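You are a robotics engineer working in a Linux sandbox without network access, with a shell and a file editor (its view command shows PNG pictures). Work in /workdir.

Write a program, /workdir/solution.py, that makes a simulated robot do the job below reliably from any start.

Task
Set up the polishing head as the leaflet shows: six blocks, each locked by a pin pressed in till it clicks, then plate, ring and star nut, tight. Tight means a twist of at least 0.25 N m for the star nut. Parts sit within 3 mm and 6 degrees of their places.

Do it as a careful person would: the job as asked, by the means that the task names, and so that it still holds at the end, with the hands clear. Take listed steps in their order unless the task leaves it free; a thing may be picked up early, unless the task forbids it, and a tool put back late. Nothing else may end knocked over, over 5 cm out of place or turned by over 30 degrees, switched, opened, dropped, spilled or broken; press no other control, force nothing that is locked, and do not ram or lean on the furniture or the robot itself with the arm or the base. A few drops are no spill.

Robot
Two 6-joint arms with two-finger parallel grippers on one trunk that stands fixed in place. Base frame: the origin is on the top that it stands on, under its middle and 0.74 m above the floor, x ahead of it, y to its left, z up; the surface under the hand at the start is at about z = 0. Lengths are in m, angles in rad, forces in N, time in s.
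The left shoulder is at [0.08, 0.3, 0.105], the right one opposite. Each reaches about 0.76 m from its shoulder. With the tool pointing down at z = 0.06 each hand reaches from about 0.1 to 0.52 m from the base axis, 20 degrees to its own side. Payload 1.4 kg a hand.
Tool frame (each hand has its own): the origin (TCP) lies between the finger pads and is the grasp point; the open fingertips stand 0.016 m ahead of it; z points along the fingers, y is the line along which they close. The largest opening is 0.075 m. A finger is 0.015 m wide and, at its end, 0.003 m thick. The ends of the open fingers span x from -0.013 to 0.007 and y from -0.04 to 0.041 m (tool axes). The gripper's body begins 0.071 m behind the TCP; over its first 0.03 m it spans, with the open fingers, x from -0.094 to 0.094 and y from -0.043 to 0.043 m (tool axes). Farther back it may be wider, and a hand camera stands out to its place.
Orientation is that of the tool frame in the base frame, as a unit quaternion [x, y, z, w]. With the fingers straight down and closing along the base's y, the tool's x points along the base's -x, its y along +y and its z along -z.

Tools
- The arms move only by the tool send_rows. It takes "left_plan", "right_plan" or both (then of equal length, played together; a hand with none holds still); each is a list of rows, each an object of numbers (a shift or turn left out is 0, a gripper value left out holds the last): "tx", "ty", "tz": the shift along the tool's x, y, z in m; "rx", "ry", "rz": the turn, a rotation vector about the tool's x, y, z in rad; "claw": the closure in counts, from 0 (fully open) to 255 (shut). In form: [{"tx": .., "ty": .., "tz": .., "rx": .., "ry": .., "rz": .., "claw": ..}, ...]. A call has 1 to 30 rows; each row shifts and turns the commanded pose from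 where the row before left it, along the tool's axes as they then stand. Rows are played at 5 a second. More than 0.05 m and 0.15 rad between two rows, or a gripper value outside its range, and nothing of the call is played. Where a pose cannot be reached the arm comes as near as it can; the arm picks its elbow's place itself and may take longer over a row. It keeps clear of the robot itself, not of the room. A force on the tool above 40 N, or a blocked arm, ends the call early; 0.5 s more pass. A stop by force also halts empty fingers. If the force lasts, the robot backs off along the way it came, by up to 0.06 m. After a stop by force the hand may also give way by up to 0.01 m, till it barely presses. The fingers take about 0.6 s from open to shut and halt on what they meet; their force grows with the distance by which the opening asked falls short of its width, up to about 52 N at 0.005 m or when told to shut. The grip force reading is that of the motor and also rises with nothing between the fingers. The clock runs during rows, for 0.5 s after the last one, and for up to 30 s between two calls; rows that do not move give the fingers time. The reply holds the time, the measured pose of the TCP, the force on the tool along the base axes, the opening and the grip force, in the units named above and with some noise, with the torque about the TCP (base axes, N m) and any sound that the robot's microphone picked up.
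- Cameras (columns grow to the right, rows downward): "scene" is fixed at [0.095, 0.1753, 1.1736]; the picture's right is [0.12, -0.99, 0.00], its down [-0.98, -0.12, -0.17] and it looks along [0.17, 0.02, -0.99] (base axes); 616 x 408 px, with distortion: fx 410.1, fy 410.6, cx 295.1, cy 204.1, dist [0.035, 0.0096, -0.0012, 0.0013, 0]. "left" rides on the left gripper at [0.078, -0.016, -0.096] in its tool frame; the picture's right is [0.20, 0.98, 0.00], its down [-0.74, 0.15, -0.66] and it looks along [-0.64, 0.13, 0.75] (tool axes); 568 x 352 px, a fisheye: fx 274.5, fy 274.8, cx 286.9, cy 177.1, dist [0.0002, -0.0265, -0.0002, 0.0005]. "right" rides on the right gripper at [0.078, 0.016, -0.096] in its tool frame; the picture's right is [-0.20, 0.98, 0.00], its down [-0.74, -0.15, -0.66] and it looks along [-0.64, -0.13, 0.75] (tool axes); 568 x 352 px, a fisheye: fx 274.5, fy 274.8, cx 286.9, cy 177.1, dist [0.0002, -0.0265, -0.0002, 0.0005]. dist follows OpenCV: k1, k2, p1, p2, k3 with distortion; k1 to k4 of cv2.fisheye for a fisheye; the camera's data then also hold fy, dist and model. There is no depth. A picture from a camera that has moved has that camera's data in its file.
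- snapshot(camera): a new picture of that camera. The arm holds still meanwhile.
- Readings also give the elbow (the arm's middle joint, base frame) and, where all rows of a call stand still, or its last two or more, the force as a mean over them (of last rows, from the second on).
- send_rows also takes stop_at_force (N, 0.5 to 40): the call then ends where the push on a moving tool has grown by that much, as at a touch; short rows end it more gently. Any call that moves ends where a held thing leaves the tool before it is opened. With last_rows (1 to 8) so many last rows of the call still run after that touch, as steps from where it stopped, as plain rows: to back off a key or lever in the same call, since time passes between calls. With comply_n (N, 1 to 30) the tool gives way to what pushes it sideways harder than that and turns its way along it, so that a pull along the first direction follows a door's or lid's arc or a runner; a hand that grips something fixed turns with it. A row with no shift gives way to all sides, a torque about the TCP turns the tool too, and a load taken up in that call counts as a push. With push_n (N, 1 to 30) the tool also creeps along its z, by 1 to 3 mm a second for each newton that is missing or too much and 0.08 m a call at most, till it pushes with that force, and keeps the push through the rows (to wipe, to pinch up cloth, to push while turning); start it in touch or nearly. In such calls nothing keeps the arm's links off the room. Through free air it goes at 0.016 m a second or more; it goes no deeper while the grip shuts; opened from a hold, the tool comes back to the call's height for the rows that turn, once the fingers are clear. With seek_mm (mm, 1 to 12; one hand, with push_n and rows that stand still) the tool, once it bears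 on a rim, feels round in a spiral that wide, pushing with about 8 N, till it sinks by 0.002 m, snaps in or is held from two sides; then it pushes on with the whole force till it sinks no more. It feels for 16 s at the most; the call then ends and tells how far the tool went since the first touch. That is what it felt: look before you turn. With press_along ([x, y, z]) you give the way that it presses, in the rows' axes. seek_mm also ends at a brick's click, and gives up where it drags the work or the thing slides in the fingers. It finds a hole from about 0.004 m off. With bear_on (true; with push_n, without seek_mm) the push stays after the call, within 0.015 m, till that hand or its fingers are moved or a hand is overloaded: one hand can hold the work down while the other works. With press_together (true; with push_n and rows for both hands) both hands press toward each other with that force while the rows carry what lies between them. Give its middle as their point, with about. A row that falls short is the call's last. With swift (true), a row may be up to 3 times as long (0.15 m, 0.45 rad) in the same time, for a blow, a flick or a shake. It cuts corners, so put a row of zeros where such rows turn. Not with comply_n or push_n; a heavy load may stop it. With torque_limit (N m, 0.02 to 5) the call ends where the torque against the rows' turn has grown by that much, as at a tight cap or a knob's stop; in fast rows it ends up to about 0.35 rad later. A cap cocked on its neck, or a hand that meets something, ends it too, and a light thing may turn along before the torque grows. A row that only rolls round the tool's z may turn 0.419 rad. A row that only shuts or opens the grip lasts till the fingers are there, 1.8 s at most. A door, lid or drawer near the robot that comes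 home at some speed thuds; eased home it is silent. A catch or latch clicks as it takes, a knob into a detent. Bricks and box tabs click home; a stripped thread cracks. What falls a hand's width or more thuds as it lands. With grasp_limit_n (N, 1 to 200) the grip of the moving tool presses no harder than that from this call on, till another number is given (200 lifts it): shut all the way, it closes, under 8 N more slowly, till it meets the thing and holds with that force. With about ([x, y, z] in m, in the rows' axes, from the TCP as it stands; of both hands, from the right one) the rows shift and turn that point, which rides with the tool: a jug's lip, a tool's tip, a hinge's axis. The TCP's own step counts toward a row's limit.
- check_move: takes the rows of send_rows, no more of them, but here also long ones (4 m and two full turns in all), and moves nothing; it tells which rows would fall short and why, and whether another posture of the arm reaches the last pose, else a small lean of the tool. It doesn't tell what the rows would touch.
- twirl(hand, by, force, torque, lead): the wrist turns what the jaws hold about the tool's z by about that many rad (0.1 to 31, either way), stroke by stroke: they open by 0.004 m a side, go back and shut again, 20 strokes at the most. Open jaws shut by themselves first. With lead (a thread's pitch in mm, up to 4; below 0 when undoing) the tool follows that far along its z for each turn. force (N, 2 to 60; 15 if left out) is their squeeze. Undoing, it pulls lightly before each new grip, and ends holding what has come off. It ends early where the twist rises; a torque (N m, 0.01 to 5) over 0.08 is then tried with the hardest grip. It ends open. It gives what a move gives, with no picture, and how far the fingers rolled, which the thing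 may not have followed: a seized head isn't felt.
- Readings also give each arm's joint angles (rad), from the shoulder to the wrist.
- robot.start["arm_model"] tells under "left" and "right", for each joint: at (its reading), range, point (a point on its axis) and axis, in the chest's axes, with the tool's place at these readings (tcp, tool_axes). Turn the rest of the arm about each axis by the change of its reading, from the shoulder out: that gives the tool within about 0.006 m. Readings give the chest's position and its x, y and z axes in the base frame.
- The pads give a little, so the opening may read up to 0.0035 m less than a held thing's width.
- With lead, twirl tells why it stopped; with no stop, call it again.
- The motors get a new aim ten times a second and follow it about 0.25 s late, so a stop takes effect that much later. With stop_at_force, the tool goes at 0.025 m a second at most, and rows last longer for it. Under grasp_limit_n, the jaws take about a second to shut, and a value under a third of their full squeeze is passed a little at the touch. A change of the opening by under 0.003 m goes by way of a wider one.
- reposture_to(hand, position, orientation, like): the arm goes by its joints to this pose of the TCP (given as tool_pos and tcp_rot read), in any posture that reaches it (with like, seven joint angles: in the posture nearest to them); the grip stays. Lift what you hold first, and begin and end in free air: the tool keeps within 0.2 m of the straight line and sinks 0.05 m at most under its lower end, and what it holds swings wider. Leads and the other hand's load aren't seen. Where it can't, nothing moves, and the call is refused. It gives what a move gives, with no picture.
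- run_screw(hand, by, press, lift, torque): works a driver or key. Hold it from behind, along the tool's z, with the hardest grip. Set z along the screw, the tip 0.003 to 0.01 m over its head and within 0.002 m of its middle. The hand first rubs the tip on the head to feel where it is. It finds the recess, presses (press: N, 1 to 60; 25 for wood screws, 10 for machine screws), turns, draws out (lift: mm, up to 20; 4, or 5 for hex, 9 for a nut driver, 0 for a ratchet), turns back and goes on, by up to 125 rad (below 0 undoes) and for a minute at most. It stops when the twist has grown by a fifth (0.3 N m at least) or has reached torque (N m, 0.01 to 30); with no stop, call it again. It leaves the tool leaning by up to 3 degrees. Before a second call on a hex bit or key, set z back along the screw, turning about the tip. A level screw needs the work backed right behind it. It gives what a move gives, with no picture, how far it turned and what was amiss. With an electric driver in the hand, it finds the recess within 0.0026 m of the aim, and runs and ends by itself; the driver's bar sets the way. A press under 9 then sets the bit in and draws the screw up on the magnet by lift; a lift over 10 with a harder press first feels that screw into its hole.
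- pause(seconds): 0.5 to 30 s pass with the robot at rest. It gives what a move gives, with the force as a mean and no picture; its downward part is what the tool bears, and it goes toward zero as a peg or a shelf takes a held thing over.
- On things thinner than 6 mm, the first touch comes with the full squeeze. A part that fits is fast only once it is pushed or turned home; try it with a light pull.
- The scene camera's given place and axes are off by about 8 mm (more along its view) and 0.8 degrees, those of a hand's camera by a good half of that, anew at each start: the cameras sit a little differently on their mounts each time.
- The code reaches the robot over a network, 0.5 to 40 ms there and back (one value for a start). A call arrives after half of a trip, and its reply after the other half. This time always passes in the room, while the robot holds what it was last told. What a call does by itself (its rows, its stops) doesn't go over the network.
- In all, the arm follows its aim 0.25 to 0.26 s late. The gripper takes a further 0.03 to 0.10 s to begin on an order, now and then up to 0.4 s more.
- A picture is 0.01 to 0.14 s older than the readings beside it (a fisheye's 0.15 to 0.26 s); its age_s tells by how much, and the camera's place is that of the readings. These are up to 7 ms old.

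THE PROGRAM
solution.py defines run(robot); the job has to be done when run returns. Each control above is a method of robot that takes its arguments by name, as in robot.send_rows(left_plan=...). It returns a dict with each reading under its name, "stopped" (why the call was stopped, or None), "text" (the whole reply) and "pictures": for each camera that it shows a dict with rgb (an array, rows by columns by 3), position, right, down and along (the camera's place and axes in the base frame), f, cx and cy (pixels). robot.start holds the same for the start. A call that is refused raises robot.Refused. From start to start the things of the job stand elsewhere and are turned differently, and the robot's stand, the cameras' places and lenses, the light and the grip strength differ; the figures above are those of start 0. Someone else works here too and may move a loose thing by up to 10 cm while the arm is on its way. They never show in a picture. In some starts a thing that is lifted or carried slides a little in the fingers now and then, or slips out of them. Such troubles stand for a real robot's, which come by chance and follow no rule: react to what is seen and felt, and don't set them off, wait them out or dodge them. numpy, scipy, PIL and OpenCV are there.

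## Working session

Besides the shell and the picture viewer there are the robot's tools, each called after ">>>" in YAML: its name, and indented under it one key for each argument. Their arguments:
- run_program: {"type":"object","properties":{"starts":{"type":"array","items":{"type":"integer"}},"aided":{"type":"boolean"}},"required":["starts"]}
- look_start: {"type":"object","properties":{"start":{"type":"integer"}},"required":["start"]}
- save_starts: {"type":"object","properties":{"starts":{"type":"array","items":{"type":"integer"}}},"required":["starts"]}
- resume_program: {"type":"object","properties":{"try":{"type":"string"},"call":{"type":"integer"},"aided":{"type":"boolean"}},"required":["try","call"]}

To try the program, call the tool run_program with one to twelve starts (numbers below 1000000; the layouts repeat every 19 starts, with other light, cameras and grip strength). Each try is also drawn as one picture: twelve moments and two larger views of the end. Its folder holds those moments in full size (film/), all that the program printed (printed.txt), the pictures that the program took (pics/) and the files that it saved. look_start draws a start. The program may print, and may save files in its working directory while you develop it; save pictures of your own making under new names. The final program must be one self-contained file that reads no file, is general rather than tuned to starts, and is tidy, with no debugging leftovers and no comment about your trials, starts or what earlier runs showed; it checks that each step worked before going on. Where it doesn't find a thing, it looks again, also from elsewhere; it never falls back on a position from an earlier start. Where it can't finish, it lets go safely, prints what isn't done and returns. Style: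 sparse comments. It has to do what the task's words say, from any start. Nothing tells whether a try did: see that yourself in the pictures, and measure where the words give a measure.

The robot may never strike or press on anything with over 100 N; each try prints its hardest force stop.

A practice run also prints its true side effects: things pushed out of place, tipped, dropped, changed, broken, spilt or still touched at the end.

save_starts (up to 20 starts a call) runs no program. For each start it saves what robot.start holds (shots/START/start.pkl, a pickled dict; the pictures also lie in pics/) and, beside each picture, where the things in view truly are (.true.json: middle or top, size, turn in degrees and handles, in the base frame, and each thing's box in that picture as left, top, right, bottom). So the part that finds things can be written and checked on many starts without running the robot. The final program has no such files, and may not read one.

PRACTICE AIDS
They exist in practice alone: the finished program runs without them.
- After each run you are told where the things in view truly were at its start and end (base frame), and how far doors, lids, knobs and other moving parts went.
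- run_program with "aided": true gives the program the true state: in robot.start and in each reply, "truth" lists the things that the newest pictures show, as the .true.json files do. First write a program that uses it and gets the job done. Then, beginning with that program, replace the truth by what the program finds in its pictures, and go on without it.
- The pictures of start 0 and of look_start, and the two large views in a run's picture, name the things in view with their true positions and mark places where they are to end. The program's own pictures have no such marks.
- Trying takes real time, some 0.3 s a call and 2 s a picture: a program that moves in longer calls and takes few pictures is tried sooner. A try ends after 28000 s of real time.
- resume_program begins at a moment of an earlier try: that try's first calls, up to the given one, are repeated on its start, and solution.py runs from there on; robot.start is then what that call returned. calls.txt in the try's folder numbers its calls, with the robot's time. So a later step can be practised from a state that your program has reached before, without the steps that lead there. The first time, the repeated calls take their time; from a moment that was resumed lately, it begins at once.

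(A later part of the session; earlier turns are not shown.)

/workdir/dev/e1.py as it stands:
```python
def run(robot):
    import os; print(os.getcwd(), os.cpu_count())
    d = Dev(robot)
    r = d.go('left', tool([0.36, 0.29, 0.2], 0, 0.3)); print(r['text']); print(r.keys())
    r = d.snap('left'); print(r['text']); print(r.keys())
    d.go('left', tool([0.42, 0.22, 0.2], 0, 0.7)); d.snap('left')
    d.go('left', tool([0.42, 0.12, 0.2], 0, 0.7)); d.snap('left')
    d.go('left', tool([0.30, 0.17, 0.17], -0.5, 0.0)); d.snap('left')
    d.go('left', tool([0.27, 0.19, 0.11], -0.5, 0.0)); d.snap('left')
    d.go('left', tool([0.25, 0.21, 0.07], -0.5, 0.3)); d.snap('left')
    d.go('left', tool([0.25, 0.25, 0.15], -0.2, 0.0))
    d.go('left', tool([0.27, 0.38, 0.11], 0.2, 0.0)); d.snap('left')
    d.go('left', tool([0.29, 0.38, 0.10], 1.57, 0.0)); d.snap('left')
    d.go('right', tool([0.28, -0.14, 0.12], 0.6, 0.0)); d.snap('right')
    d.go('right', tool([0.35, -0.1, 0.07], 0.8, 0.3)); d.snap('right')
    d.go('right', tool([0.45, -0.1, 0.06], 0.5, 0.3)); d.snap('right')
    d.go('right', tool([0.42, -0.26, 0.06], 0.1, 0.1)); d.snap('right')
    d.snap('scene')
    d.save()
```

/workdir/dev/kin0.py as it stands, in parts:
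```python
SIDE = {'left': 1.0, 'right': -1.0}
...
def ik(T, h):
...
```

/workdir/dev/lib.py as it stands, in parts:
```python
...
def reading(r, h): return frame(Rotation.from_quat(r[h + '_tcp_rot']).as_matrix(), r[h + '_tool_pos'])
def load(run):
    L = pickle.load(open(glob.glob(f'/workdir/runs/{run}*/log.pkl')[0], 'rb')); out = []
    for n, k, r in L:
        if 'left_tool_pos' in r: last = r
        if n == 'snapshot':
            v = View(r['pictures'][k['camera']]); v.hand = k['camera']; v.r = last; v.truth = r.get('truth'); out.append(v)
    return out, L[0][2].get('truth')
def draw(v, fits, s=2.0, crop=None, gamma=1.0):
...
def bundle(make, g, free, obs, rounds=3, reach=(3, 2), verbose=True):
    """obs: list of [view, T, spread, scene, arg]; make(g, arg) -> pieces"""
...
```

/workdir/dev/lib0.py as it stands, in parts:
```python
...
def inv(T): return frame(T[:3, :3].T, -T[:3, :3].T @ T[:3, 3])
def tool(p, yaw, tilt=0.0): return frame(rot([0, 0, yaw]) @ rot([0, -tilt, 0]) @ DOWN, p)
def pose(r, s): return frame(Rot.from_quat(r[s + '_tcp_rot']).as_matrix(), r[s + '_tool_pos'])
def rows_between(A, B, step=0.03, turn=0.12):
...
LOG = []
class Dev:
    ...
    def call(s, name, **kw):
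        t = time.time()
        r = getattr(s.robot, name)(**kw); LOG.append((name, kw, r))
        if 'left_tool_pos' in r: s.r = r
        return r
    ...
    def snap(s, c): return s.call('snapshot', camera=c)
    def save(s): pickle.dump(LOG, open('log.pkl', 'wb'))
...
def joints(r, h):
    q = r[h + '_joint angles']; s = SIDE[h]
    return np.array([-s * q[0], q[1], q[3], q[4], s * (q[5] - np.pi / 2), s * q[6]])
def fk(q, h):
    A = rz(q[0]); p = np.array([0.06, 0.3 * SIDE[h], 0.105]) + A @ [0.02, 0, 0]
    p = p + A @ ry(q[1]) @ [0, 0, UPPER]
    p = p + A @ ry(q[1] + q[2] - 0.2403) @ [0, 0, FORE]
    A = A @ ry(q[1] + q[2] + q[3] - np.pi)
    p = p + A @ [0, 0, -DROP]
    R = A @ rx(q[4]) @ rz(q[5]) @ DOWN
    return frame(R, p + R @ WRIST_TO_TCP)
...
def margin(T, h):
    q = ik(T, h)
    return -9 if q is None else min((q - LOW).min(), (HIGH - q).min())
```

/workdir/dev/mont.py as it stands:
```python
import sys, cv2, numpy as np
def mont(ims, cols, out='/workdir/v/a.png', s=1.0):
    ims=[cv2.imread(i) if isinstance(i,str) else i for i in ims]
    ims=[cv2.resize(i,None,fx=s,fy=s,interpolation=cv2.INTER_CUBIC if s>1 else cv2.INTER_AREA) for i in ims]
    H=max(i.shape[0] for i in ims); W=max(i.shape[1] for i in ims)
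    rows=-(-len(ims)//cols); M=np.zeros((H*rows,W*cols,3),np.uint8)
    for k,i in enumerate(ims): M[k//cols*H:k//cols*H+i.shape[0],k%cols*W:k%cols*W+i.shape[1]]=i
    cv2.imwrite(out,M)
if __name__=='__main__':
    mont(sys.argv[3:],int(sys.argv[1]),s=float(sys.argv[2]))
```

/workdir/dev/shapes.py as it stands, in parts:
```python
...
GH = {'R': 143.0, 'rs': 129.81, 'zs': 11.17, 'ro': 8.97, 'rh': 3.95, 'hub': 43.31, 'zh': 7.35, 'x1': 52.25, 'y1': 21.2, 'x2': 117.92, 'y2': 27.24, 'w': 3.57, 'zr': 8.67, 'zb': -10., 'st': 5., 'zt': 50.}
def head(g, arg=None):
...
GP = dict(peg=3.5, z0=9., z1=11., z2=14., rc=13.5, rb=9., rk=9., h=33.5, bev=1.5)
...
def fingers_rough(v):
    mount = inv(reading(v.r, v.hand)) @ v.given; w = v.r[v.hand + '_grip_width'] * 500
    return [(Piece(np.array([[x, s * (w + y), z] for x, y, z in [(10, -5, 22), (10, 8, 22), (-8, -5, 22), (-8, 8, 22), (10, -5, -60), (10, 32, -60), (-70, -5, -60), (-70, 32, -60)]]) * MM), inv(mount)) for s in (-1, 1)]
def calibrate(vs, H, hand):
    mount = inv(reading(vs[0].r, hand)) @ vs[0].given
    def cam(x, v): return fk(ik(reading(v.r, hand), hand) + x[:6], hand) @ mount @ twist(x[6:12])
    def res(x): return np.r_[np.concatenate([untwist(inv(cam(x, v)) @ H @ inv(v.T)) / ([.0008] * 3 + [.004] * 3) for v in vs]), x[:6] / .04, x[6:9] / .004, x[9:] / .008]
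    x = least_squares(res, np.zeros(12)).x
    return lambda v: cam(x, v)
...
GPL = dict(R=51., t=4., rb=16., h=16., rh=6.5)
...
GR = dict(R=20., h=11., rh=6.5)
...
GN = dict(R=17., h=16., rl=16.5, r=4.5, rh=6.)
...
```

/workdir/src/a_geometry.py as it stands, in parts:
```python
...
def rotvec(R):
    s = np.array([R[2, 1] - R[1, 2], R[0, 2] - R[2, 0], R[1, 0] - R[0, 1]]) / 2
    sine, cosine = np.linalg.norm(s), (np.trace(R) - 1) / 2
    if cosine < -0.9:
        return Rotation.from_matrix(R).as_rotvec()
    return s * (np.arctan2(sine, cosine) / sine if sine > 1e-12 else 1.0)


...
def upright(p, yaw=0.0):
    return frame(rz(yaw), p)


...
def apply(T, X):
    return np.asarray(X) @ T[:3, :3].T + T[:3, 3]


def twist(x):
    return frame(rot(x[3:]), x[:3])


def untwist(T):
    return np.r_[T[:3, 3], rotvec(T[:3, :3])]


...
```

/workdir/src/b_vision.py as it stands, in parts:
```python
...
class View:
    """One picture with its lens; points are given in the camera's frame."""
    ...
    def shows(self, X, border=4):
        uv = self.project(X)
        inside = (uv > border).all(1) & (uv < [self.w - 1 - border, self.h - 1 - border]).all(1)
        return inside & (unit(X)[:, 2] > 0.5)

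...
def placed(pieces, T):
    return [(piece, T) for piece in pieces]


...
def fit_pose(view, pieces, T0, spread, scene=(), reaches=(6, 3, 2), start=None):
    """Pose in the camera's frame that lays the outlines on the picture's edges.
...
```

View /workdir/v/a.png

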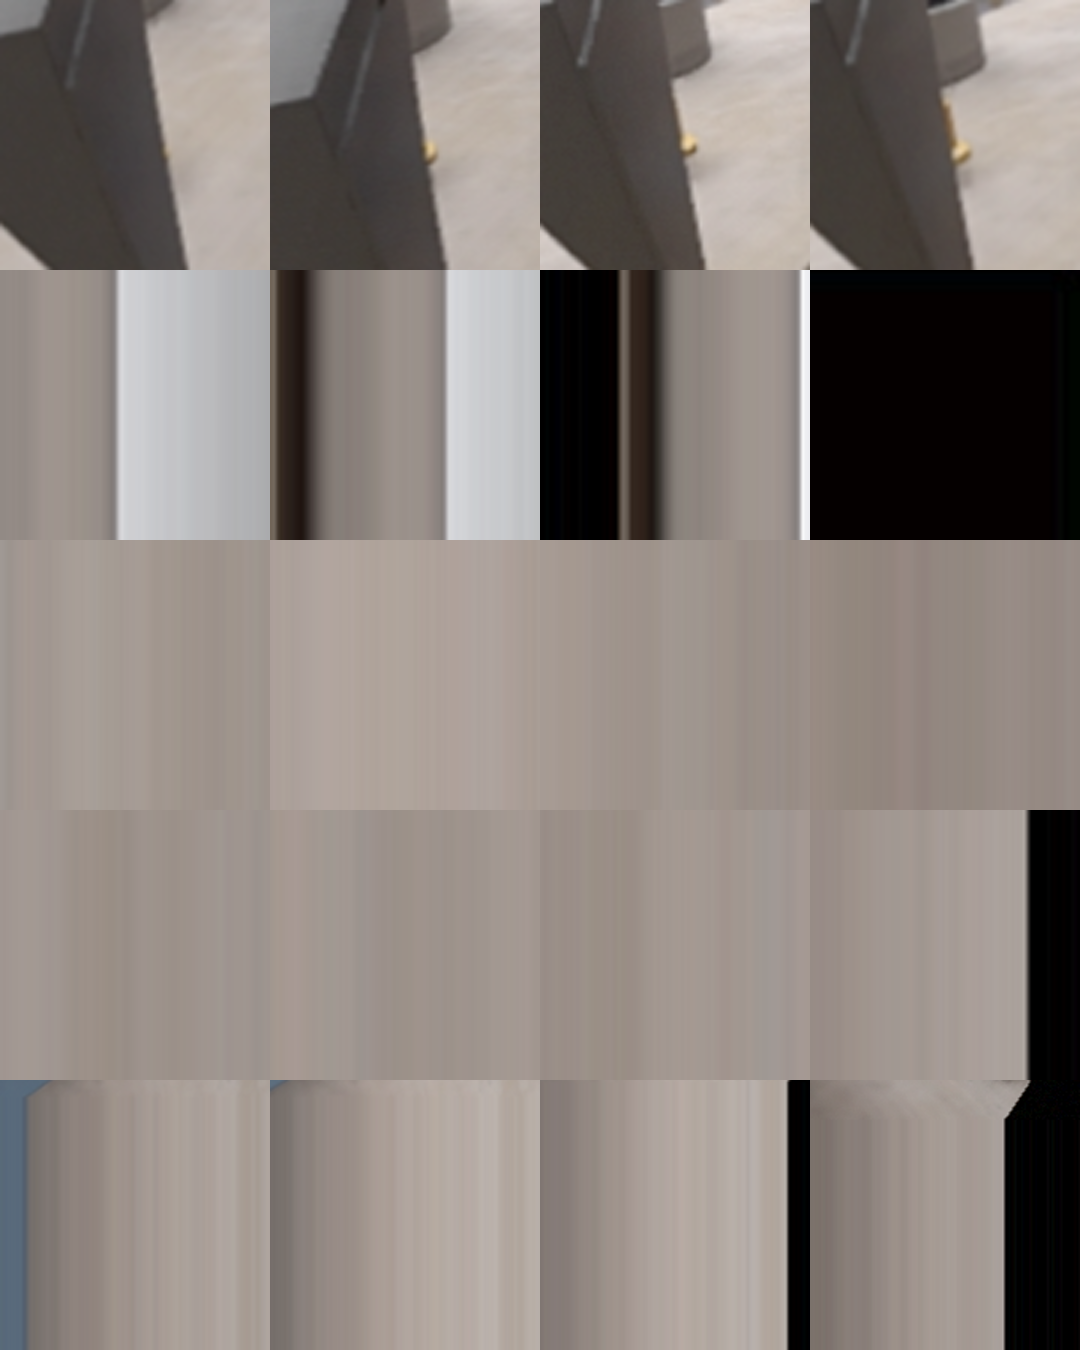

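```bash
cd /workdir/dev; cat > t.py <<'EOF'
from lib import *
L = pickle.load(open(glob.glob(f'/workdir/runs/005*/log.pkl')[0], 'rb'))
cmd={h:reading(L[0][2],h) for h in SIDE}
k=0
for n,kw,r in L:
    if n!='send_rows': continue
    h='left' if 'left_plan' in kw else 'right'
    for row in kw[h+'_plan']: cmd[h]=cmd[h]@twist(np.array([row.get(a,0) for a in ('tx','ty','tz','rx','ry','rz')],float))
    P=reading(r,h); e=np.linalg.norm(P[:3,3]-cmd[h][:3,3])
    if e>.011 or r['stopped']:
        k+=1
        if k<7: print(h,r['t'],len(kw[h+'_plan']),cmd[h][:3,3],P[:3,3],ik(cmd[h],h),ik(P,h),r['stopped'],[l for l in r['text'].split('\n') if not l.startswith(('left_','right_','chest','t:'))])
EOF
python3 t.py
```

```text
right 17.9 12 [ 0.279 -0.082  0.14 ] [ 0.331 -0.132  0.132] [0.782 0.124 1.619 1.199 0.004 0.017] [ 0.593  0.207  1.554  1.23  -0.063  0.027] None ['right hand out of reach, approached as far as the arm can: row 9 (row 9: the arm would meet the other arm; short by 0.023 m and 0.07 rad)', "right joints allow a turn about the tool's z of: [2.094, 0.0]"]
right 21.2 14 [ 0.337 -0.105  0.14 ] [ 0.386 -0.142  0.139] [0.637 0.249 1.465 1.312 0.164 0.953] [0.488 0.303 1.403 1.273 0.128 0.894] None ["right joints allow a turn about the tool's z of: [3.142, -1.047]"]
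right 24.4 26 [ 0.255 -0.025  0.14 ] [ 0.328 -0.131  0.142] [ 0.93   0.241  1.476  1.304 -0.16  -0.92 ] [ 0.591  0.299  1.406  1.387 -0.038  0.072] None ['right hand out of reach, approached as far as the arm can: row 13 (row 13: the arm would meet the other arm; short by 0.005 m and 0.07 rad)', "right joints allow a turn about the tool's z of: [2.094, 0.0]"]
right 27.7 14 [ 0.307 -0.054  0.12 ] [ 0.388 -0.108  0.115] [0.783 0.091 1.758 0.893 0.007 0.016] [0.502 0.395 1.372 1.237 0.266 0.905] None ["right joints allow a turn about the tool's z of: [3.142, -1.047]"]
right 33.2 14 [ 0.3  -0.2   0.15] [ 0.443 -0.169  0.13 ] [ 0.358  0.028  1.686  1.334 -0.035 -0.356] [0.347 0.66  0.909 1.519 0.117 0.642] None ['right hand out of reach, approached as far as the arm can: row 8 (row 8: joint 4 at its end (1 is at the shoulder); short by 0.007 m and 0.035 rad)', "right joints allow a turn about the tool's z of: [0.175, -1.396]"]
left 59.1 23 [0.37  0.187 0.1  ] [0.291 0.151 0.063] [-0.449  0.334  1.533  1.274  0.    -0.826] [-0.693  0.362  1.697  1.337 -0.014 -0.948] None ["left joints allow a turn about the tool's z of: [1.047, -3.142]"]
```

```bash
cd /workdir/dev; cat > t.py <<'EOF'
from lib import *
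L = pickle.load(open(glob.glob(f'/workdir/runs/005*/log.pkl')[0], 'rb'))
cmd={h:reading(L[0][2],h) for h in SIDE}
k=0
for n,kw,r in L:
    if n!='send_rows': continue
    h='left' if 'left_plan' in kw else 'right'
    for row in kw[h+'_plan']: cmd[h]=cmd[h]@twist(np.array([row.get(a,0) for a in ('tx','ty','tz','rx','ry','rz')],float))
    P=reading(r,h); e=np.linalg.norm(P[:3,3]-cmd[h][:3,3])
    if h=='left' and 45<r['t']<70: print(h,r['t'],len(kw[h+'_plan']),cmd[h][:3,3],P[:3,3],ik(cmd[h],h),ik(P,h),r['left_ft_force'],r['stopped'],[l for l in r['text'].split('\n') if not l.startswith(('left_','right_','chest','t:'))])
EOF
python3 t.py
```

```text
left 49.1 22 [0.204 0.336 0.1  ] [0.21  0.338 0.1  ] [ 0.045 -0.364  2.22   1.285 -0.    -0.75 ] [ 0.046 -0.352  2.211  1.27   0.005 -0.749] [3.3, -0.8, 2.0] None ["left joints allow a turn about the tool's z of: [1.222, -3.142]"]
left 50.9 12 [0.202 0.328 0.1  ] [0.198 0.333 0.101] [ 0.195 -0.793  2.424  1.06   0.     0.   ] [ 0.125 -0.589  2.324  1.172 -0.001 -0.365] [1.5, -0.7, 1.6] None ["left hand out of reach, approached as far as the arm can: row 6 (row 6: the arm would meet the robot's body; short by 0.001 m and 0.052 rad)", "left joints allow a turn about the tool's z of: [1.396, 0.0]"]
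left 54.0 13 [0.207 0.321 0.1  ] [0.2   0.323 0.095] [ 0.276 -0.434  2.249  1.259  0.073  0.816] [ 0.112 -0.272  2.191  1.313  0.186  0.586] [-2.8, 0.4, -2.0] None ["left joints allow a turn about the tool's z of: [2.793, -1.396]"]
left 59.1 23 [0.37  0.187 0.1  ] [0.291 0.151 0.063] [-0.449  0.334  1.533  1.274  0.    -0.826] [-0.693  0.362  1.697  1.337 -0.014 -0.948] [-3.4, 5.1, 1.7] None ["left joints allow a turn about the tool's z of: [1.047, -3.142]"]
left 62.3 13 [0.364 0.181 0.1  ] [0.288 0.134 0.064] [-0.374 -0.032  1.976  0.748  0.     0.   ] [-0.601  0.023  2.034  0.859 -0.088 -0.161] [-0.2, -0.5, 1.9] None ["left joints allow a turn about the tool's z of: [1.92, -2.269]"]
left 65.4 13 [0.364 0.172 0.1  ] [0.287 0.127 0.058] [-0.336  0.271  1.602  1.203  0.076  0.859] [-0.588  0.324  1.737  1.207  0.058  0.702] [-3.0, 2.4, -0.8] None ["left joints allow a turn about the tool's z of: [2.967, -1.222]"]
```

```bash
cd /workdir/dev; cat > e4.py <<'EOF'
def run(robot):
    d = Dev(robot)
    tr = robot.start['truth']
    def extra(r): return [l for l in r['text'].split('\n') if not l.startswith(('left_','right_','chest','t:'))]
    def show(tag, h, r):
        P = pose(r, h); print(tag, r['t'], P[:3, 3], 'dq', np.degrees(joints(r, h) - ik(d.cmd[h], h)).round(2), r[h + '_ft_force'], r['stopped'], extra(r))
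    def jgo(h, T, still=2, **kw):
        a, b = ik(d.cmd[h], h), ik(T, h)
        n = int(max(np.abs(a - b).max() / 0.08, 1))
        rows = []
        P = d.cmd[h]
        for i in range(1, n + 1):
            Q = fk(a + (b - a) * i / n, h); rows += rows_between(P, Q, 0.045, 0.14); P = Q
        rows += [{}] * still
        for i in range(0, len(rows), 30): r = d.call('send_rows', **{h + '_plan': rows[i:i + 30]}, **kw)
        d.cmd[h] = T
        if 'out of reach' in r['text']: show('SHORT', h, r); rep(h, T)
        return r
    def rep(h, T):
        r = d.call('reposture_to', hand=h, position=T[:3, 3].tolist(), orientation=Rot.from_matrix(T[:3, :3]).as_quat().tolist()); d.cmd[h] = T; show('reposture', h, r)
    def at(n): return [np.array(t['centre']) for t in tr if t['name'] == n]
    H = at('polishing head')[0]
    T = tool([0.39, 0.29, 0.15], 0, 0.1)
    t0 = time.time(); rep('left', T); rep('left', T); print(time.time() - t0)
    t0 = time.time(); r = robot.check_move(left_plan=[{'tx': 0.02}, {'tx': 0.3}]); print(r, time.time() - t0)
    r = robot.check_move(left_plan=[{'tx': 0.02}]); print(r)
    T = tool([H[0] - .05, H[1] + .05, 0.12], -0.8, 0.2); jgo('left', T); d.snap('left')
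    q = ik(T, 'left'); sg = np.array([.5, 1, -1, 1, 1, 1])
    for s in [1] * 5 + [-1] * 9 + [1] * 8:
        q = q + np.radians(0.5) * sg * s; jgo('left', fk(q, 'left')); d.snap('left'); LOG[-1][2]['qcmd'] = q
    jgo('left', tool([0.33, 0.3, 0.15], 0, 0.1))
    h = 'right'
    rep(h, tool([0.39, -0.29, 0.15], 0, 0.1))
    def look(h, c, z, yaw, tilt, back=0.0):
        p = np.array([c[0], c[1], z]) - back * np.array([np.cos(yaw), np.sin(yaw), 0]); T = tool(p, yaw, tilt)
        if margin(T, h) < 0.03: print('skip', c, yaw, tilt); return
        jgo(h, T); d.snap(h)
    look(h, H, 0.14, 0.8, 0.2, 0.08); look(h, H, 0.14, 1.6, 0.2, 0.08); look(h, H, 0.14, 0.0, 0.2, 0.08)
    for c in [at('lock pin')[1], at('lock pin')[3], at('star nut')[0], at('water ring')[0], at('clamp plate')[0]]:
        y0 = np.arctan2(c[1] + .3, c[0] - .06)
        look(h, c, 0.11, y0, 0.1, -0.02)
        for z, tilt, back in ((0.065, 0.02, 0.0), (0.065, 0.35, 0.005), (0.06, 0.6, 0.02)): look(h, c, z, y0, tilt, back)
        jgo(h, tool([c[0], c[1], 0.11], y0, 0.2))
    jgo(h, tool([0.36, -0.38, 0.1], 0, 0.1)); r = d.call('send_rows', right_plan=[{'claw': 255}]); show('shut', h, r)
    r = jgo(h, tool([0.36, -0.38, 0.04], 0, 0.0)); show('low', h, r)
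    r = d.call('send_rows', right_plan=[{'tz': 0.005}] * 10, stop_at_force=6); show('touch', h, r)
    r = d.call('send_rows', right_plan=[{}] * 3); show('still', h, r)
    r = d.call('send_rows', right_plan=[{}] * 10, push_n=10); show('push10', h, r)
    r = d.call('send_rows', right_plan=[{}] * 3); show('still', h, r)
    r = d.call('send_rows', right_plan=[{}] * 10, push_n=25); show('push25', h, r)
    r = d.call('send_rows', right_plan=[{}] * 3); show('still', h, r)
    for k in range(5): r = d.call('send_rows', right_plan=[{'tz': 0.002}] * 2); show('deeper', h, r)
    r = d.call('send_rows', right_plan=[{'tz': -0.01}] * 5 + [{}] * 2); show('up', h, r)
    d.save()
EOF
cat lib0.py e4.py > ../solution.py
```

```text
(no output)
```

>>> run_program:
  starts: [10]
  aided: true

```text
start 10: the program crashed; ended at 50 s after 64 calls; force stops 0; side effects: none; picture: runs/006_start10/film.png
truly, at the start (base frame, m): polishing head middle [0.335, -0.025, 0.04], turned -90.0 degrees; abrasive block middle [0.261, 0.187, 0.029], turned -89.0 degrees; abrasive block middle [0.212, 0.33, 0.029], turned 166.0 degrees; abrasive block middle [0.355, 0.425, 0.029], turned -118.0 degrees; abrasive block middle [0.373, 0.177, 0.029], turned -8.0 degrees; abrasive block middle [0.399, 0.326, 0.029], turned 1.0 degrees; abrasive block middle [0.544, 0.373, 0.029], turned 132.0 degrees; clamp plate middle [0.418, -0.249, 0.008], turned -94.0 degrees; water ring middle [0.417, -0.401, 0.006], turned 49.0 degrees; lock pin middle [0.263, -0.211, 0.021], turned -90.0 degrees; lock pin middle [0.137, -0.141, 0.017], turned 109.0 degrees; lock pin middle [0.263, -0.319, 0.021], turned -90.0 degrees; lock pin middle [0.317, -0.211, 0.021], turned -90.0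 degrees; lock pin middle [0.317, -0.265, 0.021], turned -90.0 degrees; lock pin middle [0.317, -0.319, 0.021], turned -90.0 degrees; star nut middle [0.311, -0.45, 0.008], turned 120.0 degrees
truly, at the end (base frame, m): polishing head middle [0.335, -0.025, 0.04], turned -90.0 degrees; abrasive block middle [0.261, 0.187, 0.029], turned -89.0 degrees; abrasive block middle [0.212, 0.33, 0.029], turned 166.0 degrees; abrasive block middle [0.355, 0.425, 0.029], turned -118.0 degrees; abrasive block middle [0.373, 0.177, 0.029], turned -8.0 degrees; abrasive block middle [0.399, 0.326, 0.029], turned 1.0 degrees; abrasive block middle [0.544, 0.373, 0.029], turned 132.0 degrees; clamp plate middle [0.418, -0.249, 0.008], turned -94.0 degrees; water ring middle [0.417, -0.401, 0.006], turned 49.0 degrees; lock pin middle [0.263, -0.211, 0.021], turned -90.0 degrees; lock pin middle [0.137, -0.141, 0.017], turned 109.0 degrees; lock pin middle [0.263, -0.319, 0.021], turned -90.0 degrees; lock pin middle [0.317, -0.211, 0.021], turned -90.0 degrees; lock pin middle [0.317, -0.265, 0.021], turned -90.0 degrees; lock pin middle [0.317, -0.319, 0.021], turned -90.0 degrees; star nut middle [0.311, -0.45, 0.008], turned 120.0 degrees
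t': 0, 'foot_top_z': [0.0, 0.034]}, {'name': 'lock pin', 'centre': [0.263, -0.319, 0.021], 'size': [0.027, 0.027, 0.034], 'yaw': -90.0, 'tilt': 0, 'foot_top_z': [0.005, 0.038]}, {'name': 'lock pin', 'centre': [0.317, -0.211, 0.021], 'size': [0.027, 0.027, 0.034], 'yaw': -90.0, 'tilt': 0, 'foot_top_z': [0.005, 0.038]}, {'name': 'lock pin', 'centre': [0.317, -0.265, 0.021], 'size': [0.027, 0.027, 0.034], 'yaw': -90.0, 'tilt': 0, 'foot_top_z': [0.005, 0.038]}, {'name': 'lock pin', 'centre': [0.317, -0.319, 0.021], 'size': [0.027, 0.027, 0.034], 'yaw': -90.0, 'tilt': 0, 'foot_top_z': [0.005, 0.038]}, {'name': 'star nut', 'centre': [0.311, -0.45, 0.008], 'size': [0.042, 0.038, 0.016], 'yaw': 120.0, 'tilt': 0, 'foot_top_z': [0.0, 0.016]}], 'pictures': {}}
reposture 33.1 [ 0.39   -0.2908  0.15  ] dq [-0.4   0.76 -0.99  1.    0.66  0.62] [3.7, -0.9, 3.8] None []
SHORT 50.3 [ 0.1358 -0.1459  0.0682] dq [-0.16  8.84 -6.01  5.32 -0.18 -0.4 ] [1.0, 2.4, 1.5] None ["right hand out of reach, approached as far as the arm can: row 4 (row 4: the arm would meet the robot's body; short by 0.001 m and 0.087 rad)", "right joints allow a turn about the tool's z of: [2.094, 0.0]"]
Traceback (most recent call last):
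  File "solution.py", line 114, in run
    for z, tilt, back in ((0.065, 0.02, 0.0), (0.065, 0.35, 0.005), (0.06, 0.6, 0.02)): look(h, c, z, y0, tilt, back)
                                                                                        ~~~~^^^^^^^^^^^^^^^^^^^^^^^^^
  File "solution.py", line 109, in look
    jgo(h, T); d.snap(h)
    ~~~^^^^^^
  File "solution.py", line 89, in jgo
    if 'out of reach' in r['text']: show('SHORT', h, r); rep(h, T)
                                                         ~~~^^^^^^
  File "solution.py", line 92, in rep
    r = d.call('reposture_to', hand=h, position=T[:3, 3].tolist(), orientation=Rot.from_matrix(T[:3, :3]).as_quat().tolist()); d.cmd[h] = T; show('reposture', h, r)
  File "solution.py", line 28, in call
    r = getattr(s.robot, name)(**kw); LOG.append((name, kw, r))
Refused: it found no way there; nothing moved
```

```bash
cd /workdir; cut -c1-420 runs/006*/printed.txt | head -6; cd dev; python3 - <<'EOF'
s=open('e4.py').read()
s=s.replace("def run(robot):\n    d = Dev(robot)\n","def run(robot):\n    d = Dev(robot)\n    try: main(robot, d)\n    finally: d.save()\ndef main(robot, d):\n")
s=s.replace("print(r, time.time() - t0)","print(r['text'], list(r), time.time() - t0)").replace("print(r)\n","print(r['text'])\n")
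s=s.replace("at('lock pin')[1], at('lock pin')[3]","at('lock pin')[5], at('lock pin')[3]")
open('e4.py','w').write(s)
EOF
cat lib0.py e4.py > ../solution.py
```

```text
reposture 0.8 [0.3932 0.2912 0.148 ] dq [ 0.52  1.05 -0.99  0.25 -0.66 -0.62] [4.1, 1.1, 2.9] None []
reposture 1.5 [0.3925 0.2908 0.1498] dq [ 0.4   0.65 -0.82  0.25 -0.66 -0.62] [3.7, 0.1, 2.3] None []
1.6267213821411133
{'stopped': None, 'text': "left hand would fall short: row 2 (row 2: the arm would meet the robot's body; short by 0.054 m and 0.0 rad; no clear posture reaches the last pose from here)", 'left hand would fall short': "row 2 (row 2: the arm would meet the robot's body; short by 0.054 m and 0.0 rad; no clear posture reaches the last pose from here)", 'truth': [{'name': 'polishing head', 'centre': [0.335, -0.025, 0.04]
{'stopped': None, 'text': 'every row is in reach', 'every row is in reach': '', 'truth': [{'name': 'polishing head', 'centre': [0.335, -0.025, 0.04], 'size': [0.286, 0.286, 0.079], 'yaw': -90.0, 'tilt': 0, 'foot_top_z': [0.0, 0.079]}, {'name': 'abrasive block', 'centre': [0.261, 0.187, 0.029], 'size': [0.076, 0.05, 0.058], 'yaw': -89.0, 'tilt': 0, 'foot_top_z': [0.0, 0.058]}, {'name': 'abrasive block', 'centre': [0.2
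reposture 33.1 [ 0.39   -0.2908  0.15  ] dq [-0.4   0.76 -0.99  1.    0.66  0.62] [3.7, -0.9, 3.8] None []
```

>>> run_program:
  starts: [10]
  aided: true

```text
start 10: the program ran to its end; ended at 115 s after 118 calls; force stops 0; side effects: none; picture: runs/007_start10/film.png
truly, at the start (base frame, m): polishing head middle [0.335, -0.025, 0.04], turned -90.0 degrees; abrasive block middle [0.261, 0.187, 0.029], turned -89.0 degrees; abrasive block middle [0.212, 0.33, 0.029], turned 166.0 degrees; abrasive block middle [0.355, 0.425, 0.029], turned -118.0 degrees; abrasive block middle [0.373, 0.177, 0.029], turned -8.0 degrees; abrasive block middle [0.399, 0.326, 0.029], turned 1.0 degrees; abrasive block middle [0.544, 0.373, 0.029], turned 132.0 degrees; clamp plate middle [0.418, -0.249, 0.008], turned -94.0 degrees; water ring middle [0.417, -0.401, 0.006], turned 49.0 degrees; lock pin middle [0.263, -0.211, 0.021], turned -90.0 degrees; lock pin middle [0.137, -0.141, 0.017], turned 109.0 degrees; lock pin middle [0.263, -0.319, 0.021], turned -90.0 degrees; lock pin middle [0.317, -0.211, 0.021], turned -90.0 degrees; lock pin middle [0.317, -0.265, 0.021], turned -90.0 degrees; lock pin middle [0.317, -0.319, 0.021], turned -90.0 degrees; star nut middle [0.311, -0.45, 0.008], turned 120.0 degrees
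truly, at the end (base frame, m): polishing head middle [0.335, -0.025, 0.04], turned -90.0 degrees; abrasive block middle [0.261, 0.187, 0.029], turned -89.0 degrees; abrasive block middle [0.212, 0.33, 0.029], turned 166.0 degrees; abrasive block middle [0.355, 0.425, 0.029], turned -118.0 degrees; abrasive block middle [0.373, 0.177, 0.029], turned -8.0 degrees; abrasive block middle [0.399, 0.326, 0.029], turned 1.0 degrees; abrasive block middle [0.544, 0.373, 0.029], turned 132.0 degrees; clamp plate middle [0.418, -0.249, 0.008], turned -94.0 degrees; water ring middle [0.417, -0.401, 0.006], turned 49.0 degrees; lock pin middle [0.263, -0.211, 0.021], turned -90.0 degrees; lock pin middle [0.137, -0.141, 0.017], turned 109.0 degrees; lock pin middle [0.263, -0.319, 0.021], turned -90.0 degrees; lock pin middle [0.317, -0.211, 0.021], turned -90.0 degrees; lock pin middle [0.317, -0.265, 0.021], turned -90.0 degrees; lock pin middle [0.317, -0.319, 0.021], turned -90.0 degrees; star nut middle [0.311, -0.45, 0.008], turned 120.0 degrees
  0.0478] dq [-0.49 -0.48 -1.26  1.13  0.27  0.03] [0.9, 0.0, 2.1] None ["right joints allow a turn about the tool's z of: [2.443, -1.92]"]
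touch 100.1 [ 0.3613 -0.3804  0.0159] dq [-0.09  1.41  3.73 -5.75  0.1  -0.09] [-2.2, -0.2, 0.4] stopped in row 10 (right hand): the force on the tool changed by as much as was asked; the commanded pose now lies on the row's line, as far along as the tool got ["right joints allow a turn about the tool's z of: [2.443, -1.92]", "stopped in row 10 (right hand): the force on the tool changed by as much as was asked; the commanded pose now lies on the row's line, as far along as the tool got"]
still 101.2 [ 0.3611 -0.3802  0.016 ] dq [-0.09  1.41  3.73 -5.75  0.1  -0.09] [-1.7, 0.9, -0.1] None ["right joints allow a turn about the tool's z of: [2.443, -1.92]"]
push10 103.7 [ 0.3617 -0.3804  0.015 ] dq [-0.03  1.47  3.84 -6.03  0.1  -0.09] [2.0, 0.2, 12.9] None ["right joints allow a turn about the tool's z of: [2.443, -1.92]"]
still 104.8 [ 0.3617 -0.3804  0.015 ] dq [-0.03  1.47  3.84 -6.03  0.1  -0.09] [1.2, -0.6, 11.8] None ["right joints allow a turn about the tool's z of: [2.443, -1.92]"]
push25 107.3 [ 0.3608 -0.3806  0.0135] dq [-0.03  1.18  4.53 -6.72 -0.13 -0.2 ] [1.9, 0.5, 26.2] None ["right joints allow a turn about the tool's z of: [2.443, -1.92]"]
still 108.4 [ 0.3608 -0.3806  0.0135] dq [-0.03  1.18  4.53 -6.72 -0.13 -0.2 ] [1.4, -0.5, 25.6] None ["right joints allow a turn about the tool's z of: [2.443, -1.92]"]
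deeper 109.3 [ 0.3604 -0.3805  0.013 ] dq [ 0.09  1.18  4.64 -6.72 -0.18 -0.2 ] [1.1, 0.1, 26.6] None ["right joints allow a turn about the tool's z of: [2.443, -1.92]"]
deeper 110.2 [ 0.3595 -0.38    0.0122] dq [ 0.09  1.18  4.87 -6.84 -0.3  -0.31] [0.2, -0.7, 29.2] None ["right joints allow a turn about the tool's z of: [2.443, -1.92]"]
deeper 111.2 [ 0.3589 -0.38    0.0115] dq [ 0.09  1.3   4.93 -6.84 -0.3  -0.31] [0.2, 1.5, 30.5] None ["right joints allow a turn about the tool's z of: [2.443, -1.92]"]
deeper 112.1 [ 0.3587 -0.38    0.01  ] dq [ 0.09  1.59  4.93 -6.95 -0.3  -0.31] [0.9, 0.7, 31.6] None ["right joints allow a turn about the tool's z of: [2.443, -1.92]"]
deeper 113.0 [ 0.3585 -0.3797  0.009 ] dq [ 0.31  1.82  4.93 -6.95 -0.58 -0.37] [1.3, 1.4, 34.0] None ["right joints allow a turn about the tool's z of: [2.443, -1.92]"]
up 114.9 [ 0.3611 -0.3812  0.0152] dq [ 0.09  1.01  4.47 -6.66 -0.58 -0.37] [0.0, 0.5, 8.2] None ["right joints allow a turn about the tool's z of: [2.443, -1.92]"]
```

```bash
cd /workdir/dev; cat > t.py <<'EOF'
from shapes import *
L = pickle.load(open(glob.glob(f'/workdir/runs/007*/log.pkl')[0], 'rb'))
H = upright([.335, -.025, .0315], -np.pi / 2); P = head(GH)
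def jac(q,h):
    T=fk(q,h); return np.stack([np.r_[(fk(q+e*1e-6,h)[:3,3]-T[:3,3]),rotvec(fk(q+e*1e-6,h)[:3,:3]@T[:3,:3].T)]/1e-6 for e in np.eye(6)],1)
v4, _ = load('004'); v4 = v4[:24]; g, Ts = pickle.load(open('headfit.pkl', 'rb'))
for v,T in zip(v4,Ts): v.T=T
mount0=inv(reading(v4[0].r,'left'))@v4[0].given
off=np.radians([-1.32,.74,.24,0,3.9,-2.25]); M=mount0@twist(np.r_[-.0018,-.0018,.0012,np.radians([-.08,.23,.34])])
rows=[]
for n,kw,r in L:
    if 'left_tool_pos' in r: last=r
    if 'qcmd' in r:
        v=View(r['pictures']['left']); v.hand='left'; v.r=last
        q=ik(v.given@inv(mount0),'left'); T0=inv(fk(q+off,'left')@M)@H
        f=fit_pose(v,P,T0,[.01]*3+[.05]*3,fingers_rough(v),(8,4,2,2))
        qt=ik(H@inv(f.T)@inv(M),'left'); tau=jac(q,'left').T@np.r_[last['left_ft_force'],last['left_torque']]
        rows.append(np.r_[r['qcmd'],q,qt,tau])
R=np.array(rows); R[:,:18]=np.degrees(R[:,:18])
for a in R: print((a[6:12]-R[0,6:12]).round(2),'lag',(a[:6]-a[6:12]).round(2),'true-read',(a[12:18]-a[6:12]-np.mean(R[:,12:18]-R[:,6:12],0)).round(2))
for j in range(6): print(j,np.polyfit(np.radians(R[:,j]-R[:,6+j]),R[:,18+j],1),np.std(R[:,18+j]))
EOF
python3 t.py
```

```text
[0. 0. 0. 0. 0. 0.] lag [-0.37  0.24 -0.4   0.12  0.39  0.82] true-read [ 0.07 -0.02  0.03 -0.01 -0.08 -0.1 ]
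[0.15 0.   0.03 0.02 0.18 0.6 ] lag [-0.27  0.74 -0.92  0.6   0.71  0.72] true-read [-0.08 -0.01 -0.01 -0.01 -0.09 -0.1 ]
[ 0.23  0.25 -0.67  0.75  0.8   1.11] lag [-0.09  0.98 -0.72  0.37  0.59  0.72] true-read [-0.16 -0.05 -0.   -0.11 -0.09 -0.03]
[ 0.23  0.58 -0.87  1.06  1.47  1.59] lag [ 0.15  1.16 -1.02  0.56  0.42  0.73] true-read [-0.15 -0.07  0.04 -0.06 -0.13 -0.08]
[ 0.44  0.87 -1.02  1.3   1.58  1.87] lag [ 0.19  1.37 -1.37  0.82  0.81  0.96] true-read [-0.18 -0.05 -0.07  0.05 -0.1  -0.02]
[ 0.37  0.92 -1.19  1.34  1.59  1.88] lag [ 0.01  0.82 -0.71  0.28  0.3   0.45] true-read [-0.09 -0.05 -0.03  0.05 -0.09 -0.  ]
[ 0.18  0.86 -1.16  1.32  1.52  1.83] lag [-0.05  0.38 -0.23 -0.2  -0.13 -0.01] true-read [ 0.11  0.03 -0.12  0.08 -0.02  0.03]
[ 0.12  0.83 -1.19  1.34  1.37  1.75] lag [-0.24 -0.09  0.3  -0.72 -0.49 -0.43] true-read [ 0.16  0.07 -0.11  0.07  0.08  0.08]
[ 0.06  0.78 -1.11  0.91  1.15  1.39] lag [-0.43 -0.54  0.72 -0.79 -0.77 -0.57] true-read [ 0.2   0.12 -0.18  0.12  0.13  0.08]
[-0.18  0.85 -1.2   0.72  0.36  0.75] lag [-0.44 -1.11  1.31 -1.1  -0.47 -0.43] true-read [0.18 0.04 0.   0.01 0.19 0.14]
[-0.4   0.51  0.03 -0.03  0.06  0.45] lag [-0.47 -1.27  0.57 -0.85 -0.68 -0.62] true-read [ 0.2   0.08  0.01 -0.03  0.18  0.08]
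[-0.62  0.02  0.36 -0.55 -0.66 -0.15] lag [-0.5  -1.28  0.75 -0.83 -0.45 -0.53] true-read [ 0.19  0.08 -0.03  0.02  0.16  0.09]
[-0.95 -0.4   0.73 -1.2  -0.9  -0.77] lag [-0.41 -1.36  0.88 -0.68 -0.72 -0.41] true-read [0.16 0.07 0.06 0.05 0.18 0.11]
[-1.13 -0.81  1.19 -1.46 -1.55 -1.25] lag [-0.49 -1.45  0.91 -0.92 -0.56 -0.43] true-read [0.21 0.1  0.   0.03 0.2  0.19]
[-1.12 -0.8   1.2  -1.46 -1.48 -1.25] lag [-0.25 -0.96  0.4  -0.42 -0.13  0.08] true-read [ 0.14  0.09 -0.    0.    0.11  0.07]
[-0.9  -0.78  1.24 -1.51 -1.41 -1.16] lag [-0.22 -0.49 -0.14  0.13  0.3   0.49] true-read [-0.08  0.04 -0.01  0.03  0.04 -0.03]
[-0.83 -0.68  1.07 -1.41 -1.33 -1.12] lag [-0.03 -0.08 -0.47  0.53  0.72  0.94] true-read [-0.14 -0.05  0.13 -0.06 -0.03 -0.06]
[-0.8  -0.74  1.16 -1.1  -0.54 -0.29] lag [ 0.19  0.47 -1.05  0.72  0.43  0.61] true-read [-0.17 -0.03  0.09 -0.1  -0.11 -0.1 ]
[-0.63 -0.68  1.03 -0.88 -0.39  0.  ] lag [ 0.26  0.91 -1.43  1.    0.78  0.82] true-read [-0.13 -0.06  0.06 -0.04 -0.1  -0.08]
[-0.54 -0.38  0.07  0.07  0.31  0.77] lag [ 0.43  1.12 -0.97  0.55  0.58  0.55] true-read [-0.15 -0.14  0.1  -0.07 -0.08 -0.08]
[-0.26  0.07 -0.34  0.39  0.96  1.33] lag [ 0.4   1.16 -1.05  0.73  0.43  0.5 ] true-read [-0.14 -0.1   0.04 -0.04 -0.12 -0.1 ]
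[ 0.13  0.38 -0.5   0.68  1.56  1.71] lag [ 0.25  1.35 -1.4   0.94  0.32  0.61] true-read [-0.16 -0.09 -0.01  0.01 -0.21 -0.1 ]
0 [-35.64   -0.117] 0.2589234396344194
1 [29.515  0.166] 0.5441027631844444
2 [-93.945  -0.081] 1.4598165292951661
3 [75.326  0.156] 1.0074012753463313
4 [-8.179 -0.016] 0.13207531596740602
5 [-4.663  0.014] 0.05769917041665932
```

```bash
cd /workdir/dev; cat > ba4.py <<'EOF'
from shapes import *
vs, tr = load('007'); vs = [v for v in vs if v.hand == 'right']
H = upright([.335, -.025, .0315], -np.pi / 2)
v4, _ = load('004'); v4 = v4[24:38]; g, Ts = pickle.load(open('headfit.pkl', 'rb'))
for v, T in zip(v4, Ts[24:]): v.T = T
cam = calibrate(v4, H, 'right')
for v in vs: v.C = cam(v)
ims = []
for name, make, g, fixed in (('lock pin', pin, GP, ['peg', 'rc', 'h', 'z2']), ('clamp plate', plate, GPL, ['R', 'rb']), ('water ring', ring, GR, ['R']), ('star nut', nut, GN, ['rl'])):
    B = [upright([*t['centre'][:2], t['foot_top_z'][0]], t['yaw'] * DEG) for t in tr if t['name'] == name]
    P = make(g); obs = []; sp = [.006] * 2 + [.003] + [.008] * 2 + [.03]
    for v in vs[3:]:
        for b in B:
            T = inv(v.C) @ b
            if np.linalg.norm(T[:3, 3]) < .2 and v.shows(apply(T, P[0].points)).all():
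                sc = fingers_rough(v) + sum([placed(P, inv(v.C) @ c) for c in B if c is not b], [])
                f = fit_pose(v, P, T, sp, sc, (14, 10, 6, 4))
                if f.seen > 45: obs.append([v, f.T, sp, sc, 0, T])
    print(name, len(obs))
    g = bundle(make, dict(g), [k for k in g if k not in fixed], obs, 5, (4, 4), False); g = bundle(make, g, [k for k in g if k not in fixed], obs, 6)
    print(np.mean([untwist(inv(o[5]) @ o[1]) for o in obs], 0) * 1000)
    obs.sort(key=lambda o: np.linalg.norm(o[1][:3, 3]))
    ims += [draw(o[0], [o[6]], 1.8 if 'plate' in name else 3.8, 340, .7)[::-1, ::-1] for o in (obs * 4)[:4]]
mont(ims, 4)
EOF
python3 ba4.py
```

```text
lock pin 23
{'peg': 3.5, 'z0': 9.07, 'z1': 11.67, 'z2': 14.0, 'rc': 13.5, 'rb': 8.93, 'rk': 8.89, 'h': 33.5, 'bev': 2.83} med 0.165 sd [0.33 0.28 0.14 0.09 0.5 ] share [0.96 0.98 0.98 0.87 0.92 0.92 0.94 0.92 0.98 0.96 0.98 0.98 0.92 1.   0.87 0.94 0.94 0.9  0.97 0.91 0.9  0.98 0.95]
[ 0.648 -0.837 -1.769  0.073 -1.691 -0.179]
clamp plate 3
{'R': 51.0, 't': 3.37, 'rb': 16.0, 'h': 15.62, 'rh': 6.43} med 0.117 sd [0.59 0.41 0.13] share [0.85 0.82 0.9 ]
[ 0.823 -1.748 -0.625  1.303 -6.531  1.624]
water ring 3
{'R': 20.0, 'h': 10.67, 'rh': 6.46} med 0.169 sd [0.36 0.22] share [0.71 0.83 0.99]
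[-0.097 -0.786 -2.723 -0.283  1.483 -0.003]
star nut 4
{'R': 16.1, 'h': 16.18, 'rl': 16.5, 'r': 4.6, 'rh': 6.31} med 0.206 sd [0.23 0.26 0.2  0.12] share [0.8  0.86 0.87 0.84]
[-0.01   1.152 -1.994  1.085 -0.195 -2.445]
```

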